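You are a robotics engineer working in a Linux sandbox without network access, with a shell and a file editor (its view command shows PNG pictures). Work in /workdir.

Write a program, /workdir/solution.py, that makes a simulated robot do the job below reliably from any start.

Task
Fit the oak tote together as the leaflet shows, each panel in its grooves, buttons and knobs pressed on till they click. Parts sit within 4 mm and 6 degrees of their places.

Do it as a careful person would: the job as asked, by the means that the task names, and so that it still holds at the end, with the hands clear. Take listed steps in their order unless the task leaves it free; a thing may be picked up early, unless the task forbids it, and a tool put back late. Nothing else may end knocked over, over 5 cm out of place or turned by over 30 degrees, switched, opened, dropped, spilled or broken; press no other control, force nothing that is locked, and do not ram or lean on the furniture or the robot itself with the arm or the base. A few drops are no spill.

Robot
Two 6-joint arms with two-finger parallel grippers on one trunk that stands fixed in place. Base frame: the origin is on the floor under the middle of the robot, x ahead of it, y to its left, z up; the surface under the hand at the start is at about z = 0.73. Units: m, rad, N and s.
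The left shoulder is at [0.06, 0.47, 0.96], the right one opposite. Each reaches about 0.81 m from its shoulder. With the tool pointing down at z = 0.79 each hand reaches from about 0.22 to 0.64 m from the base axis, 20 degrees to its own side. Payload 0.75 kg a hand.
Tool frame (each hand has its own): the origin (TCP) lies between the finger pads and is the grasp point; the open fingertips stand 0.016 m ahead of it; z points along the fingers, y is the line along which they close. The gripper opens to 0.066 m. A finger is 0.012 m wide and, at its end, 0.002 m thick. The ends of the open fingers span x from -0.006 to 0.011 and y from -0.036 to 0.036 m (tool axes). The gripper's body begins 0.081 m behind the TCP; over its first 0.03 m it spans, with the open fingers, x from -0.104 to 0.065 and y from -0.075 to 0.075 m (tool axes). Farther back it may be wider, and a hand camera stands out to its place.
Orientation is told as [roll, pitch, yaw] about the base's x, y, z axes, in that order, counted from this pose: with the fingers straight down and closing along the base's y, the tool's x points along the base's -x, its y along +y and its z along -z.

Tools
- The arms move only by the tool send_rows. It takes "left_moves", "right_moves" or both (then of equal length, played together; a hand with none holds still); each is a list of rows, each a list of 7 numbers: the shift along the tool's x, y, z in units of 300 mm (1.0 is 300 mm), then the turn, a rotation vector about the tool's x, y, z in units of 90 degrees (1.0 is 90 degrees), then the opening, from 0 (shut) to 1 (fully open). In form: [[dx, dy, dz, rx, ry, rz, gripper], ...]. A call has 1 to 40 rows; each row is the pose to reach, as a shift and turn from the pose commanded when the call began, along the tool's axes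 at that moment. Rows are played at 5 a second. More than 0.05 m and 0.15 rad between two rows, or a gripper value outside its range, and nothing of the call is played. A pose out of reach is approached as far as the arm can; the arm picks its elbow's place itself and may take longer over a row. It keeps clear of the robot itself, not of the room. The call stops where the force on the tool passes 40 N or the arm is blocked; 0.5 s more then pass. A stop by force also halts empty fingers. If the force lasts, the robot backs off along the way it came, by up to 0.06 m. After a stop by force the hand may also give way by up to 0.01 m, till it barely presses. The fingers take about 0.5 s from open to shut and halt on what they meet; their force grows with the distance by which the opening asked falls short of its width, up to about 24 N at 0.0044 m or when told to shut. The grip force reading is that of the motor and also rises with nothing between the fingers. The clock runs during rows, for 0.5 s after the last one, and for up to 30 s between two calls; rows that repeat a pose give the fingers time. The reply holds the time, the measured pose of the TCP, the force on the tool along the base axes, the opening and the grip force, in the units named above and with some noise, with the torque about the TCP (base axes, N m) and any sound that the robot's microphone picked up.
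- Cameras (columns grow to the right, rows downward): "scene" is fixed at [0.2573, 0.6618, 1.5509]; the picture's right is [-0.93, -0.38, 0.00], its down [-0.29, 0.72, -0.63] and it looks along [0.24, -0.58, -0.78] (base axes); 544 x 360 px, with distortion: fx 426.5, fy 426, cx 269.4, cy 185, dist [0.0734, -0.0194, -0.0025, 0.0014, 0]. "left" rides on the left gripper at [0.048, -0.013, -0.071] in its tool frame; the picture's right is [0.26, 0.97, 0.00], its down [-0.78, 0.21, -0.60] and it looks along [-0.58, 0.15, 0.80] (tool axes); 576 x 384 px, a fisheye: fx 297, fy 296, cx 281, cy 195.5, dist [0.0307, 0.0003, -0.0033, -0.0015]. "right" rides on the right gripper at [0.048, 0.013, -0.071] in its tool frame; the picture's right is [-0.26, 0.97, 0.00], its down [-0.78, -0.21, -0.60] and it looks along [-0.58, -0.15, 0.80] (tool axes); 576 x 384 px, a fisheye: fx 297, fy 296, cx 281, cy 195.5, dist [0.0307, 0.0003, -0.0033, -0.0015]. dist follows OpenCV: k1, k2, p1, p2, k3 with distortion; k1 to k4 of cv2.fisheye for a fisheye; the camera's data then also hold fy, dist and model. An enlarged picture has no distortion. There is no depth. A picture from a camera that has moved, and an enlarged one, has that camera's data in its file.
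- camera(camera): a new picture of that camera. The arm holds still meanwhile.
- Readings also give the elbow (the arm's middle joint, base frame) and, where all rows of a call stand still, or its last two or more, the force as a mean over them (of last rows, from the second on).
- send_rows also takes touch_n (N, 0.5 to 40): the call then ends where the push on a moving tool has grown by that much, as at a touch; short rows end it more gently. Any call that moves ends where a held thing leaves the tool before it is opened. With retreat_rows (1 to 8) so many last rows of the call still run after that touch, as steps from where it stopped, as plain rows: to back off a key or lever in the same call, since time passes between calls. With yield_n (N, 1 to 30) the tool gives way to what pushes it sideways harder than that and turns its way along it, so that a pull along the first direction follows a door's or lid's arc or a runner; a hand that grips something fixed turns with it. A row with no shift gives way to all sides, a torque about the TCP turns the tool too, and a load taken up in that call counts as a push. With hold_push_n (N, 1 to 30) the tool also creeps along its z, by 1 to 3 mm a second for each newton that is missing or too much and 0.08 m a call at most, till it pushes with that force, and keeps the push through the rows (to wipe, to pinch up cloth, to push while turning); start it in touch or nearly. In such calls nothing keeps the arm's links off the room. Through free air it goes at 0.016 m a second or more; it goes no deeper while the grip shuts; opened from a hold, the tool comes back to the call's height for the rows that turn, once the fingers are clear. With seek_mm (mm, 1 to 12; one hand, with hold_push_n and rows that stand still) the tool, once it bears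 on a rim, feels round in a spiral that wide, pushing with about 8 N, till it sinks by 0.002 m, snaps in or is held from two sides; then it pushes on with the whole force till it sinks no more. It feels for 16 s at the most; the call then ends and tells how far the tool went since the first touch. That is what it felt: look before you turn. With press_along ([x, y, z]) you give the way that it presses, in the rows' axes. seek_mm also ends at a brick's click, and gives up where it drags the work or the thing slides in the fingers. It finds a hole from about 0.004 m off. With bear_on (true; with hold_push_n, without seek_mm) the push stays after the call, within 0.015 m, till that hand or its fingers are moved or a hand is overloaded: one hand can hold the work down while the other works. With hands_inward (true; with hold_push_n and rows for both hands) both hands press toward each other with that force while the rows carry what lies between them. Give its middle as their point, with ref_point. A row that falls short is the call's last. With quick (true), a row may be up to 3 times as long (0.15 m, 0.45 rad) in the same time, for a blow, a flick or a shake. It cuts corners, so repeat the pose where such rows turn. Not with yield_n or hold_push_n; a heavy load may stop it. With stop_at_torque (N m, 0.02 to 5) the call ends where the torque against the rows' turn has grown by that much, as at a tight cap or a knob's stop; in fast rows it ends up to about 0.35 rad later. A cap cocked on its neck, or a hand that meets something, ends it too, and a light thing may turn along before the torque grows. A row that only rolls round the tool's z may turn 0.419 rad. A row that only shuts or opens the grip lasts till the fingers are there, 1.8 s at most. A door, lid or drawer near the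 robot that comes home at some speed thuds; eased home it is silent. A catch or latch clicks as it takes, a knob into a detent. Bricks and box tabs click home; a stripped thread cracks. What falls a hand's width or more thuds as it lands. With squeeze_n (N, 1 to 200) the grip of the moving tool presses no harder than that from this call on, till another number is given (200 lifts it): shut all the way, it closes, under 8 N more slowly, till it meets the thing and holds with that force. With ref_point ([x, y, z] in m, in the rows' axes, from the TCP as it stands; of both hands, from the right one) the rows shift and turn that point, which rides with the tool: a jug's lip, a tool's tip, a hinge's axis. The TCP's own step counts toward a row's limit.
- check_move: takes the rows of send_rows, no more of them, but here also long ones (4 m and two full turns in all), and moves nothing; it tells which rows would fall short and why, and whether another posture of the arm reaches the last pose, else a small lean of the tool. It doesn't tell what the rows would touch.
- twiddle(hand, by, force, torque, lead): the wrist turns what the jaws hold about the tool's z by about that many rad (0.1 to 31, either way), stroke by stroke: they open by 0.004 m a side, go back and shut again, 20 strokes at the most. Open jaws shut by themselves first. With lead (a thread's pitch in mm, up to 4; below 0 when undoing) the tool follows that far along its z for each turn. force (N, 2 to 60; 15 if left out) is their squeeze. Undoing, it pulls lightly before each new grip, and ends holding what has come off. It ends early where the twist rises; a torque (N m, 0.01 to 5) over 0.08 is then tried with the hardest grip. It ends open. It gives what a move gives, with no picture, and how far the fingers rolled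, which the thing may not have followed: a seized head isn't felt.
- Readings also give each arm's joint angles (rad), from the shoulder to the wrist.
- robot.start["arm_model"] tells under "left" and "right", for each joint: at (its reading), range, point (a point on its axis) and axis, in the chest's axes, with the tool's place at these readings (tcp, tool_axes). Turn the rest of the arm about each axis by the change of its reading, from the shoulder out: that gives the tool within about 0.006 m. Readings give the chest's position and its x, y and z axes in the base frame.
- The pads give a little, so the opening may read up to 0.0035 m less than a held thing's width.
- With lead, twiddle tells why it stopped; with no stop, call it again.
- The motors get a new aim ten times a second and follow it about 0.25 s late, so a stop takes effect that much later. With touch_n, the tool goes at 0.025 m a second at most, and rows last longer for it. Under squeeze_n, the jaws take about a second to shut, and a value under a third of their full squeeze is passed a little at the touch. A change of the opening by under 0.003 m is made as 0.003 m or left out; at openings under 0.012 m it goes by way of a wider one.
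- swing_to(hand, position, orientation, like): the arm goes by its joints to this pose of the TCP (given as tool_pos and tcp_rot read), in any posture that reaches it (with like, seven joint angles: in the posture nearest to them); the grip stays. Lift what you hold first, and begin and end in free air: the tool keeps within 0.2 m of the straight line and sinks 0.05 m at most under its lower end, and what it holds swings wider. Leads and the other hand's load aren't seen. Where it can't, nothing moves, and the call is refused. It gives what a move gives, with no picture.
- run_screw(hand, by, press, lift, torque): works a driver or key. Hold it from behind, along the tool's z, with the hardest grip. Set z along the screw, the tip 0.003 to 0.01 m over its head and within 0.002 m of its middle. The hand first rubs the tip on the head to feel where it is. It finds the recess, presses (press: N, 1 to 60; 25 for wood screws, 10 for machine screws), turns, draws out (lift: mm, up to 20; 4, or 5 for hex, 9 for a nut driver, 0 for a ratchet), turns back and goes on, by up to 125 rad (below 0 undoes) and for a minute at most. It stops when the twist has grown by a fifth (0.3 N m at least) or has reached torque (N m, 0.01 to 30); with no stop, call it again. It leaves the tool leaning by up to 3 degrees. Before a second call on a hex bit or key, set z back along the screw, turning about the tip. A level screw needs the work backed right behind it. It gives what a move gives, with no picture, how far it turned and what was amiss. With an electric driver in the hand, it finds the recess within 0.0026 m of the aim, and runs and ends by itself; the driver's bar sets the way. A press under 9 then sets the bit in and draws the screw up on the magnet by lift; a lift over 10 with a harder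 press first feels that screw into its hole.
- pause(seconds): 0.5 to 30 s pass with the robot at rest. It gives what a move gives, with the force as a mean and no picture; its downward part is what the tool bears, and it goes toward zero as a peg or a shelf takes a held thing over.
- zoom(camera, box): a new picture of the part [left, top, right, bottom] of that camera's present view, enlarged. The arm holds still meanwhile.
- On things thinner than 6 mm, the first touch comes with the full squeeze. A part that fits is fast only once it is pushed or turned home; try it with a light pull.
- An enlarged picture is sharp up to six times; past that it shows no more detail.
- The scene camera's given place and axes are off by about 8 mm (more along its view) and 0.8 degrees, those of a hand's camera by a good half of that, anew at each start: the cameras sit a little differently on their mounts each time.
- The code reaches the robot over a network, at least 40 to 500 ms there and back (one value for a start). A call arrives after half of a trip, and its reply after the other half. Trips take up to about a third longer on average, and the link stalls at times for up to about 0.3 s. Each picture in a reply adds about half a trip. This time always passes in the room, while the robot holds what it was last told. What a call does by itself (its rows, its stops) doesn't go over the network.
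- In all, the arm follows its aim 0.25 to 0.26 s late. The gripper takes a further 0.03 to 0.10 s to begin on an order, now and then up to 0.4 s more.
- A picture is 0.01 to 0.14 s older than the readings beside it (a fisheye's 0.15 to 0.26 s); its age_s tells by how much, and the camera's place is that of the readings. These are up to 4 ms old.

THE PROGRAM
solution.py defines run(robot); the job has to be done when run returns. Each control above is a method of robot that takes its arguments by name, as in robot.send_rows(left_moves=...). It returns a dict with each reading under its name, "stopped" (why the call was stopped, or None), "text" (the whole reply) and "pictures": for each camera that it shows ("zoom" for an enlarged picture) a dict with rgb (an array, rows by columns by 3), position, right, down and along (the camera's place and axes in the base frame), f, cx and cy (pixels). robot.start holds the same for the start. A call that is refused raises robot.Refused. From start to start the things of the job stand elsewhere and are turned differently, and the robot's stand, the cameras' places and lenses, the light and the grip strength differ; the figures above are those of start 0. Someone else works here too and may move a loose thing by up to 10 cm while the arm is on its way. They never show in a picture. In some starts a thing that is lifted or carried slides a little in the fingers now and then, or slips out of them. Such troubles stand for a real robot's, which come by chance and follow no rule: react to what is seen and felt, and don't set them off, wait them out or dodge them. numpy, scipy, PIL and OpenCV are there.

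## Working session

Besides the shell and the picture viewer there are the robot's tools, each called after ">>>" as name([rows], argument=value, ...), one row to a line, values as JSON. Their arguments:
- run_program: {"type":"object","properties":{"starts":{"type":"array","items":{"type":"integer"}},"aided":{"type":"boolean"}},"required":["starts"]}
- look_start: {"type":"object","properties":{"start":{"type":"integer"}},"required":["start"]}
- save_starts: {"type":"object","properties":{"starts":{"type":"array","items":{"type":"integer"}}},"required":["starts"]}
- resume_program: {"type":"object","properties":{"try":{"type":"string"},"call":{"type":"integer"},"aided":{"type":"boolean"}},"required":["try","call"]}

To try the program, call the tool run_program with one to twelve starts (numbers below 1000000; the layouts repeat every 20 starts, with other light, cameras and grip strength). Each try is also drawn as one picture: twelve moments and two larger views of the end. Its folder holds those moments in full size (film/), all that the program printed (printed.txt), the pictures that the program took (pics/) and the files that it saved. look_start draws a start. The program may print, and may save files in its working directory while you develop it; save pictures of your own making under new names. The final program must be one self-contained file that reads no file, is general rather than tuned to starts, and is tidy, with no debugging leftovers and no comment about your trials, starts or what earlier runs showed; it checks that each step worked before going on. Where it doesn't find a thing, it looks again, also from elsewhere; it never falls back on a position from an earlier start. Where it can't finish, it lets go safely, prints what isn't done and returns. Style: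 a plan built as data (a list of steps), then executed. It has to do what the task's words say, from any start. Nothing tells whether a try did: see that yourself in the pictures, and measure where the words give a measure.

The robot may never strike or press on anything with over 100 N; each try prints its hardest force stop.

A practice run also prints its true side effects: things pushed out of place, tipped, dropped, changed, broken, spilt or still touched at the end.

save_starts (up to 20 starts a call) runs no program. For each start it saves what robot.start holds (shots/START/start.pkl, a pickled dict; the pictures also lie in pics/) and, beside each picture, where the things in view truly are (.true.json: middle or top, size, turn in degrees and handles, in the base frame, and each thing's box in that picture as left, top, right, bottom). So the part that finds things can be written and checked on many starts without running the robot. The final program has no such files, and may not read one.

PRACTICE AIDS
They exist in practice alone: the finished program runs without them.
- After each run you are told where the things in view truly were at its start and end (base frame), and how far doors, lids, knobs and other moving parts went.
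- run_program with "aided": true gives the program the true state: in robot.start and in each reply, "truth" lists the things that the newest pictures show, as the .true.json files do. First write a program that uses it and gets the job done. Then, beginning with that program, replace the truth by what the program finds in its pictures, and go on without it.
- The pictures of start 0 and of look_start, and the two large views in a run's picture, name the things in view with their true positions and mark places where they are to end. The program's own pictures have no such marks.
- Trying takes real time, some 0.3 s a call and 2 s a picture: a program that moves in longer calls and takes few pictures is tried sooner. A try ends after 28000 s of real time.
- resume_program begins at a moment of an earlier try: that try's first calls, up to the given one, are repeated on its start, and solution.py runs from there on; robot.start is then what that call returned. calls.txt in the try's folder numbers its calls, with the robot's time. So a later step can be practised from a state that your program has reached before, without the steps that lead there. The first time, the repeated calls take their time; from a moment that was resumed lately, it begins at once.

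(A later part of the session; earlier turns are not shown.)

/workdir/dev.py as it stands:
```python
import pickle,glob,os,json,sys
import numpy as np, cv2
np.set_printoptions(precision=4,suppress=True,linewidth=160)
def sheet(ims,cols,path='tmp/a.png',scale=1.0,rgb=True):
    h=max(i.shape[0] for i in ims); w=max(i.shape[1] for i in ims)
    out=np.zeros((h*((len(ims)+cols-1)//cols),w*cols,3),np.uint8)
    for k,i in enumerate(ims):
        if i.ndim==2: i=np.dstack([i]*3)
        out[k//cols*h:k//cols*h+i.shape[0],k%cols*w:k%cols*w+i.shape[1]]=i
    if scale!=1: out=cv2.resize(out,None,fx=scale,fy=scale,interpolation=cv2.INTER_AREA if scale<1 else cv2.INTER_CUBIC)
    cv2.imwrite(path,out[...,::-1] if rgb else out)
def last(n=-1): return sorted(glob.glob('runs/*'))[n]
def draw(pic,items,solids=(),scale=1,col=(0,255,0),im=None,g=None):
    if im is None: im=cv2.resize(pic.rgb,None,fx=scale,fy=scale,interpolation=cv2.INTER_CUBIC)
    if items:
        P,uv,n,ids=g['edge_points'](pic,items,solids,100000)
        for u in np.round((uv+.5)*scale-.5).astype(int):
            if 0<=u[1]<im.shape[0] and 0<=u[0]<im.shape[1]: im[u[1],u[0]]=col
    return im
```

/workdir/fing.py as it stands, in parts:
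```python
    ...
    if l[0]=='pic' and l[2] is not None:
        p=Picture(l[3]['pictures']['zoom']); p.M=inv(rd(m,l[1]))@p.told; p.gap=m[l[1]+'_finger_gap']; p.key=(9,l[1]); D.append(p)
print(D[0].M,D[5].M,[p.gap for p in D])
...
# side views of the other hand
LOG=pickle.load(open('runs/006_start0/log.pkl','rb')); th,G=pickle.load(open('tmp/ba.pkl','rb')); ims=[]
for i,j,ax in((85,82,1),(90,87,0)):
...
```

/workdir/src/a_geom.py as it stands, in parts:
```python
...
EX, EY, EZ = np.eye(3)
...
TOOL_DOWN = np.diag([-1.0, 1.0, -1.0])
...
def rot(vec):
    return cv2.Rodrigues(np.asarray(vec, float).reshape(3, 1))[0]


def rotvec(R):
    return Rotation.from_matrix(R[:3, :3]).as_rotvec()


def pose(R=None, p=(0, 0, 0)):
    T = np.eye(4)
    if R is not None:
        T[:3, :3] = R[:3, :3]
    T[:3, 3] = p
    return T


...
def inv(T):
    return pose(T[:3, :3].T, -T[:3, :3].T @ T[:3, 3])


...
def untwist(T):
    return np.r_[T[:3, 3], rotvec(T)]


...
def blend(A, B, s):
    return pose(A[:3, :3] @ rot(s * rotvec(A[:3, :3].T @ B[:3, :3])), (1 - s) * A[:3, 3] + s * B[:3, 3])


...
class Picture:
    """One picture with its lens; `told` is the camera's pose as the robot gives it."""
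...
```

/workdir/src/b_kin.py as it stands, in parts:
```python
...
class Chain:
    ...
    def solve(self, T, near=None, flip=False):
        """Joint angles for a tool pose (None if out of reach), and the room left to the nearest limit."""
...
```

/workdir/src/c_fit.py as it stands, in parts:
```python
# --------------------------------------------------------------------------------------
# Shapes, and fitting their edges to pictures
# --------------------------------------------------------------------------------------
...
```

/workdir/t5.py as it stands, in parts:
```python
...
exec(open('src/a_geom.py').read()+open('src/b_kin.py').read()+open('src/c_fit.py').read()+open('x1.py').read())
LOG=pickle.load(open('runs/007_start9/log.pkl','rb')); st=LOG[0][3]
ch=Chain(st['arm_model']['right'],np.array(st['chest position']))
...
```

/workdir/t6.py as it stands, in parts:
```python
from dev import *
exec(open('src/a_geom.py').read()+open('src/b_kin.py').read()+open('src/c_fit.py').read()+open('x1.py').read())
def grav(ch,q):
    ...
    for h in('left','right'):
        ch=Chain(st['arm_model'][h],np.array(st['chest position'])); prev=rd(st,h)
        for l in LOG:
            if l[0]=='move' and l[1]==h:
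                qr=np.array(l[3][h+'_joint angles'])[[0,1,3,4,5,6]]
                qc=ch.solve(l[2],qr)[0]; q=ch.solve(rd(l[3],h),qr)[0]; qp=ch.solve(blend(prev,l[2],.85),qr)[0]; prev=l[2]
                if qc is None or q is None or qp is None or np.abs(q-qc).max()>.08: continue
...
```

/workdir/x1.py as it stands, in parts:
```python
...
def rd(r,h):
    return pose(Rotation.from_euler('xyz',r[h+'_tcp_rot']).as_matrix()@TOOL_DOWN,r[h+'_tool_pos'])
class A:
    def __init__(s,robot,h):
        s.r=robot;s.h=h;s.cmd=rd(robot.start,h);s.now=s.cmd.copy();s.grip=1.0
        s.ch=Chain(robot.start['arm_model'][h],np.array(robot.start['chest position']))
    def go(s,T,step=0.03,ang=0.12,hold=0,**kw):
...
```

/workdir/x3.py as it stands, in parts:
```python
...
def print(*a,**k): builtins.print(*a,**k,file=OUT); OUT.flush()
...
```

View /workdir/tmp/a.png

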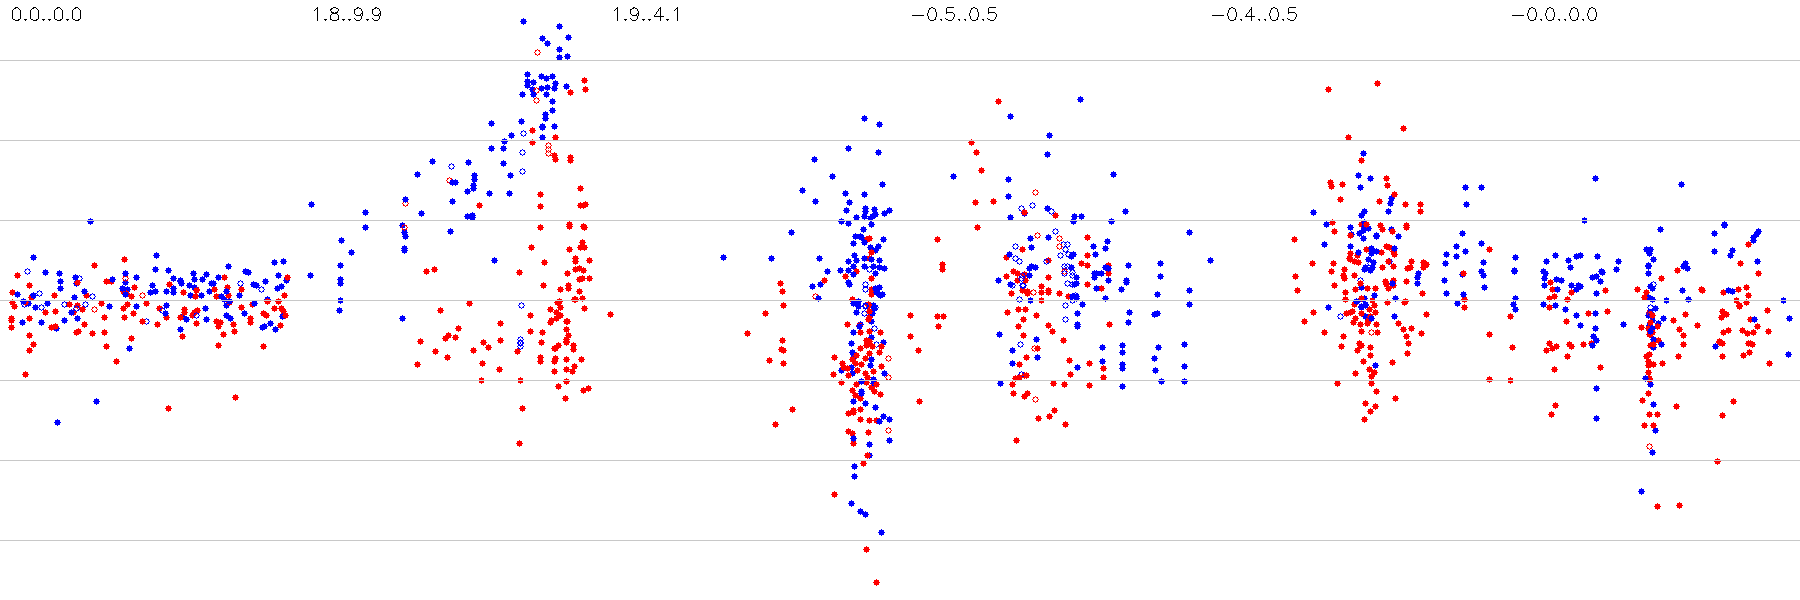

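```bash
cd /workdir && export OMP_NUM_THREADS=1 OPENBLAS_NUM_THREADS=1 && python - <<'E'
import re
s=open('t6.py').read()
s=s.replace("prev=rd(st,h)\n","prev=rd(st,h); meas=prev.copy(); cmd=prev.copy()\n")
s=s.replace("                qc=ch.solve(l[2],qr)[0];","""                v=untwist(inv(prev)@l[2]); Rm=meas[:3,:3]; old=cmd; cmd=pose(rot(Rm@v[3:])@cmd[:3,:3],cmd[:3,3]+Rm@v[:3]); meas=rd(l[3],h)
                qc=ch.solve(cmd,qr)[0];""").replace("blend(prev,l[2],.85)","blend(old,cmd,.85)")
open('t7.py','w').write(s)
E
python t7.py
```

```text
0 [ 0.3156  0.     -2.0719  0.    ] 10.461054443496902 [np.float64(-4.7), np.float64(0.3), np.float64(1.2), np.float64(4.8), np.float64(-0.9), np.float64(1.3), np.float64(-1.3), np.float64(0.3)]
1 [ 1.0793  2.4468 -4.1436 -1.3632] 17.50191058532809 [np.float64(2.6), np.float64(-6.8), np.float64(8.4), np.float64(-6.2), np.float64(9.2), np.float64(-0.3), np.float64(3.2), np.float64(-10.0)]
2 [ 46.2752 -16.0761 -40.1819   8.4117] 29.63249268401414 [np.float64(6.5), np.float64(6.3), np.float64(-9.1), np.float64(3.0), np.float64(-8.3), np.float64(-11.5), np.float64(1.0), np.float64(7.9)]
3 [ -5.9467  27.4472 -15.1199  55.9941] 26.464277048469103 [np.float64(5.5), np.float64(2.6), np.float64(1.2), np.float64(-11.6), np.float64(-0.7), np.float64(-1.9), np.float64(5.7), np.float64(3.7)]
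4 [11.7625  3.6283 -4.6253 10.6748] 31.43715724530762 [np.float64(-13.6), np.float64(-8.1), np.float64(8.0), np.float64(3.6), np.float64(10.8), np.float64(16.2), np.float64(-4.5), np.float64(-2.1)]
5 [   2.6346 -373.7259   -7.9879   25.1052] 22.994816155681526 [np.float64(-7.9), np.float64(-0.7), np.float64(3.3), np.float64(8.7), np.float64(-1.6), np.float64(4.2), np.float64(-6.1), np.float64(-2.3)]
```

View /workdir/tmp/a.png

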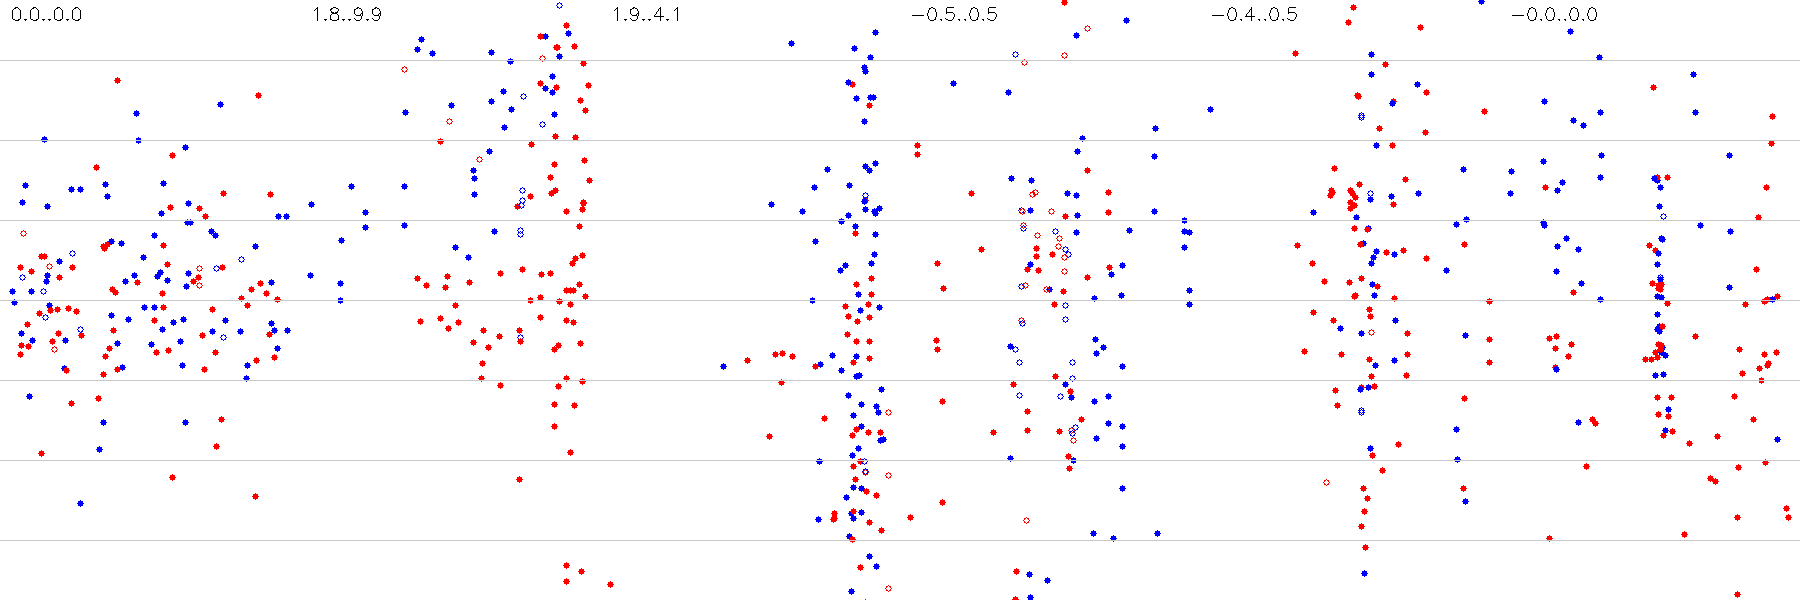

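```bash
cd /workdir && export OMP_NUM_THREADS=1 OPENBLAS_NUM_THREADS=1 && python - <<'E'
s=open('t6.py').read()
s=s.replace("prev=rd(st,h)\n","prev=rd(st,h); E=pose(TOOL_DOWN,prev[:3,3]+EZ*.004)@inv(prev); prev=E@prev\n")
s=s.replace("                qc=ch.solve(l[2],qr)[0];","""                l=(0,0,E@l[2],l[3])
                qc=ch.solve(l[2],qr)[0];""")
open('t7.py','w').write(s)
E
python t7.py; python - <<'E'
import pickle
for i in range(0,20,3):
    s=pickle.load(open(f'/workdir/shots/{i}/start.pkl','rb')); print([s[h+k] for h in('left','right') for k in('_tool_pos','_tcp_rot')])
E
```

```text
0 [-0.13    0.     -1.2858  0.    ] 2.7777813517010013 [np.float64(-0.3), np.float64(0.1), np.float64(-0.3), np.float64(1.4), np.float64(-1.0), np.float64(0.2), np.float64(0.2), np.float64(0.1)]
1 [-2.9744  2.9606 -4.5958 -0.9767] 7.780533387244992 [np.float64(0.7), np.float64(-5.0), np.float64(2.5), np.float64(0.8), np.float64(4.8), np.float64(-1.0), np.float64(1.7), np.float64(-4.3)]
2 [ 39.8235 -11.3877 -21.6815   4.2569] 10.52916220092992 [np.float64(6.2), np.float64(3.1), np.float64(-2.6), np.float64(-6.1), np.float64(-1.5), np.float64(-4.5), np.float64(3.4), np.float64(-1.2)]
3 [-0.3103 17.987  -3.2063 10.2686] 5.96738488583917 [np.float64(0.4), np.float64(0.9), np.float64(-2.5), np.float64(-2.0), np.float64(1.4), np.float64(0.1), np.float64(3.3), np.float64(0.2)]
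4 [ 6.2665 10.8467 -1.6396 -0.0941] 6.681187923873052 [np.float64(-4.5), np.float64(-1.5), np.float64(1.2), np.float64(5.0), np.float64(0.2), np.float64(3.0), np.float64(-2.4), np.float64(1.6)]
5 [-3.1763 83.6026 -4.3956 16.8572] 7.001620889167389 [np.float64(1.0), np.float64(-2.0), np.float64(0.3), np.float64(1.0), np.float64(-0.1), np.float64(0.2), np.float64(0.4), np.float64(-0.4)]
[[0.2946, 0.1964, 1.0917], [0.012, 0.009, 0.0], [0.2841, -0.0463, 1.0472], [-0.014, 0.005, 0.005]]
[[0.3493, 0.0406, 0.9617], [0.014, 0.012, -0.003], [0.4042, -0.2924, 1.0673], [-0.009, 0.012, 0.002]]
[[0.2645, 0.1171, 1.0669], [0.014, 0.007, -0.003], [0.2736, -0.091, 1.0802], [-0.014, 0.009, 0.005]]
[[0.4389, 0.2691, 1.0005], [0.009, 0.014, -0.002], [0.3384, -0.0983, 0.9842], [-0.014, 0.009, 0.005]]
[[0.302, 0.1834, 1.0846], [0.01, 0.011, -0.002], [0.2814, -0.0623, 1.0482], [-0.014, 0.009, 0.004]]
[[0.3791, 0.1728, 0.9862], [0.012, 0.012, -0.003], [0.3377, -0.1021, 1.0379], [-0.014, 0.011, 0.005]]
[[0.3396, 0.0938, 1.008], [0.014, 0.01, -0.003], [0.3423, -0.2393, 1.0549], [-0.011, 0.011, 0.002]]
```

View /workdir/tmp/a.png

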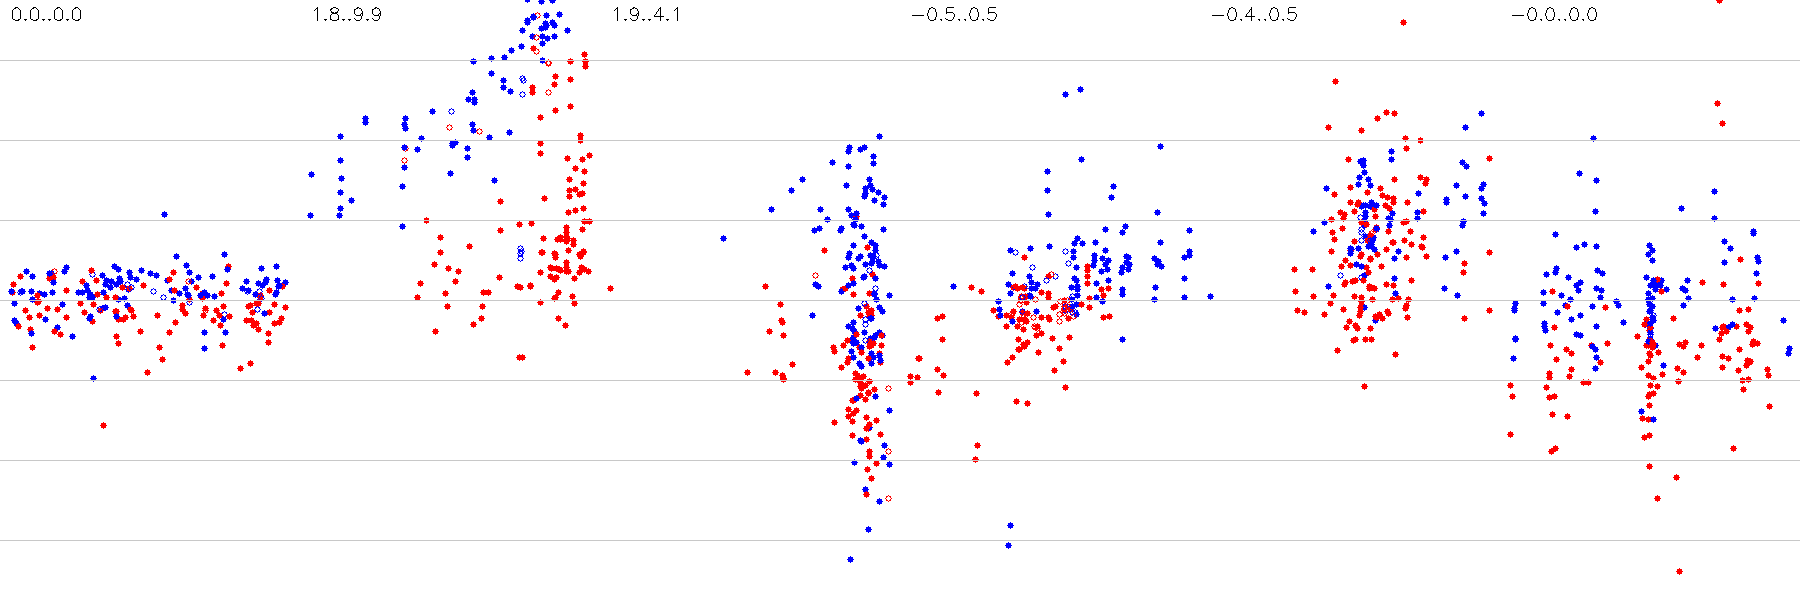

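```bash
cd /workdir && export OMP_NUM_THREADS=1 OPENBLAS_NUM_THREADS=1
python - <<'E'
from dev import *
exec(open('src/a_geom.py').read()+open('src/b_kin.py').read()+open('src/c_fit.py').read()+open('x1.py').read())
np.set_printoptions(precision=2)
LOG=pickle.load(open('runs/006_start0/log.pkl','rb')); n=0
for l in LOG:
    if l[0]=='move': m=l[3]; 
    if l[0]=='pic' and l[1]=='right' and n<16:
        d=list(l[3]['pictures'].values())[0]; p=Picture(d); M=inv(rd(m,'right'))@p.told; n+=1
        print(m['t'],M[:3,3]*1e3,rotvec(M)*1e3,repr(float(d['position'][0])),repr(float(d['right'][0])),l[3]['taken'] if n<2 else '')
LOG=pickle.load(open('runs/007_start9/log.pkl','rb'))
print([l[3][l[1]+'_finger_gap'] for l in LOG[-40:] if l[0]=='move'])
E
```

```text
7.5 [ 48.3   13.27 -71.53] [-447.53 -583.88 1759.7 ] 0.2525 0.2579 
66.2 [ 48.23  13.08 -71.85] [-447.62 -581.63 1758.69] 0.2508 0.2573 
66.2 [ 48.23  13.18 -71.85] [-448.12 -581.62 1758.72] 0.2508 0.2573 
66.2 [ 48.13  13.28 -71.95] [-448.59 -581.56 1758.7 ] 0.2509 0.2572 
72.1 [ 47.49  12.78 -71.49] [-448.94 -582.21 1759.7 ] 0.4349 -0.9662 
72.1 [ 47.49  12.68 -71.49] [-448.97 -582.39 1759.66] 0.435 -0.9662 
72.1 [ 47.47  12.58 -71.58] [-448.96 -582.58 1759.6 ] 0.4351 -0.9661 
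78.0 [ 48.1   13.12 -71.65] [-446.54 -582.66 1758.45] 0.4285 0.2557 
78.0 [ 48.    13.22 -71.65] [-446.63 -582.74 1758.34] 0.4286 0.2556 
81.3 [ 47.79  12.88 -71.84] [-446.75 -581.84 1758.99] 0.4271 0.2358 
81.3 [ 47.92  12.88 -71.79] [-446.52 -581.68 1758.91] 0.427 0.2358 
85.0 [ 48.34  13.16 -71.96] [-446.71 -582.22 1758.98] 0.4022 0.253 
89.2 [ 47.99  13.   -71.73] [-446.49 -582.88 1758.47] 0.2404 0.2508 
91.7 [ 48.44  12.92 -71.82] [-447.88 -582.28 1758.12] 0.2405 0.255 
91.7 [ 48.54  12.92 -71.62] [-447.6  -582.43 1757.96] 0.2404 0.2549 
91.7 [ 48.54  12.82 -71.52] [-447.25 -582.57 1757.8 ] 0.2404 0.2548 
[0.066, 0.066, 0.066, 0.066, 0.066, 0.066, 0.0501, 0.033, 0.0159, 0.0, 0.066, 0.066, 0.066, 0.066, 0.066, 0.066, 0.0501, 0.033, 0.0159, 0.0]
```

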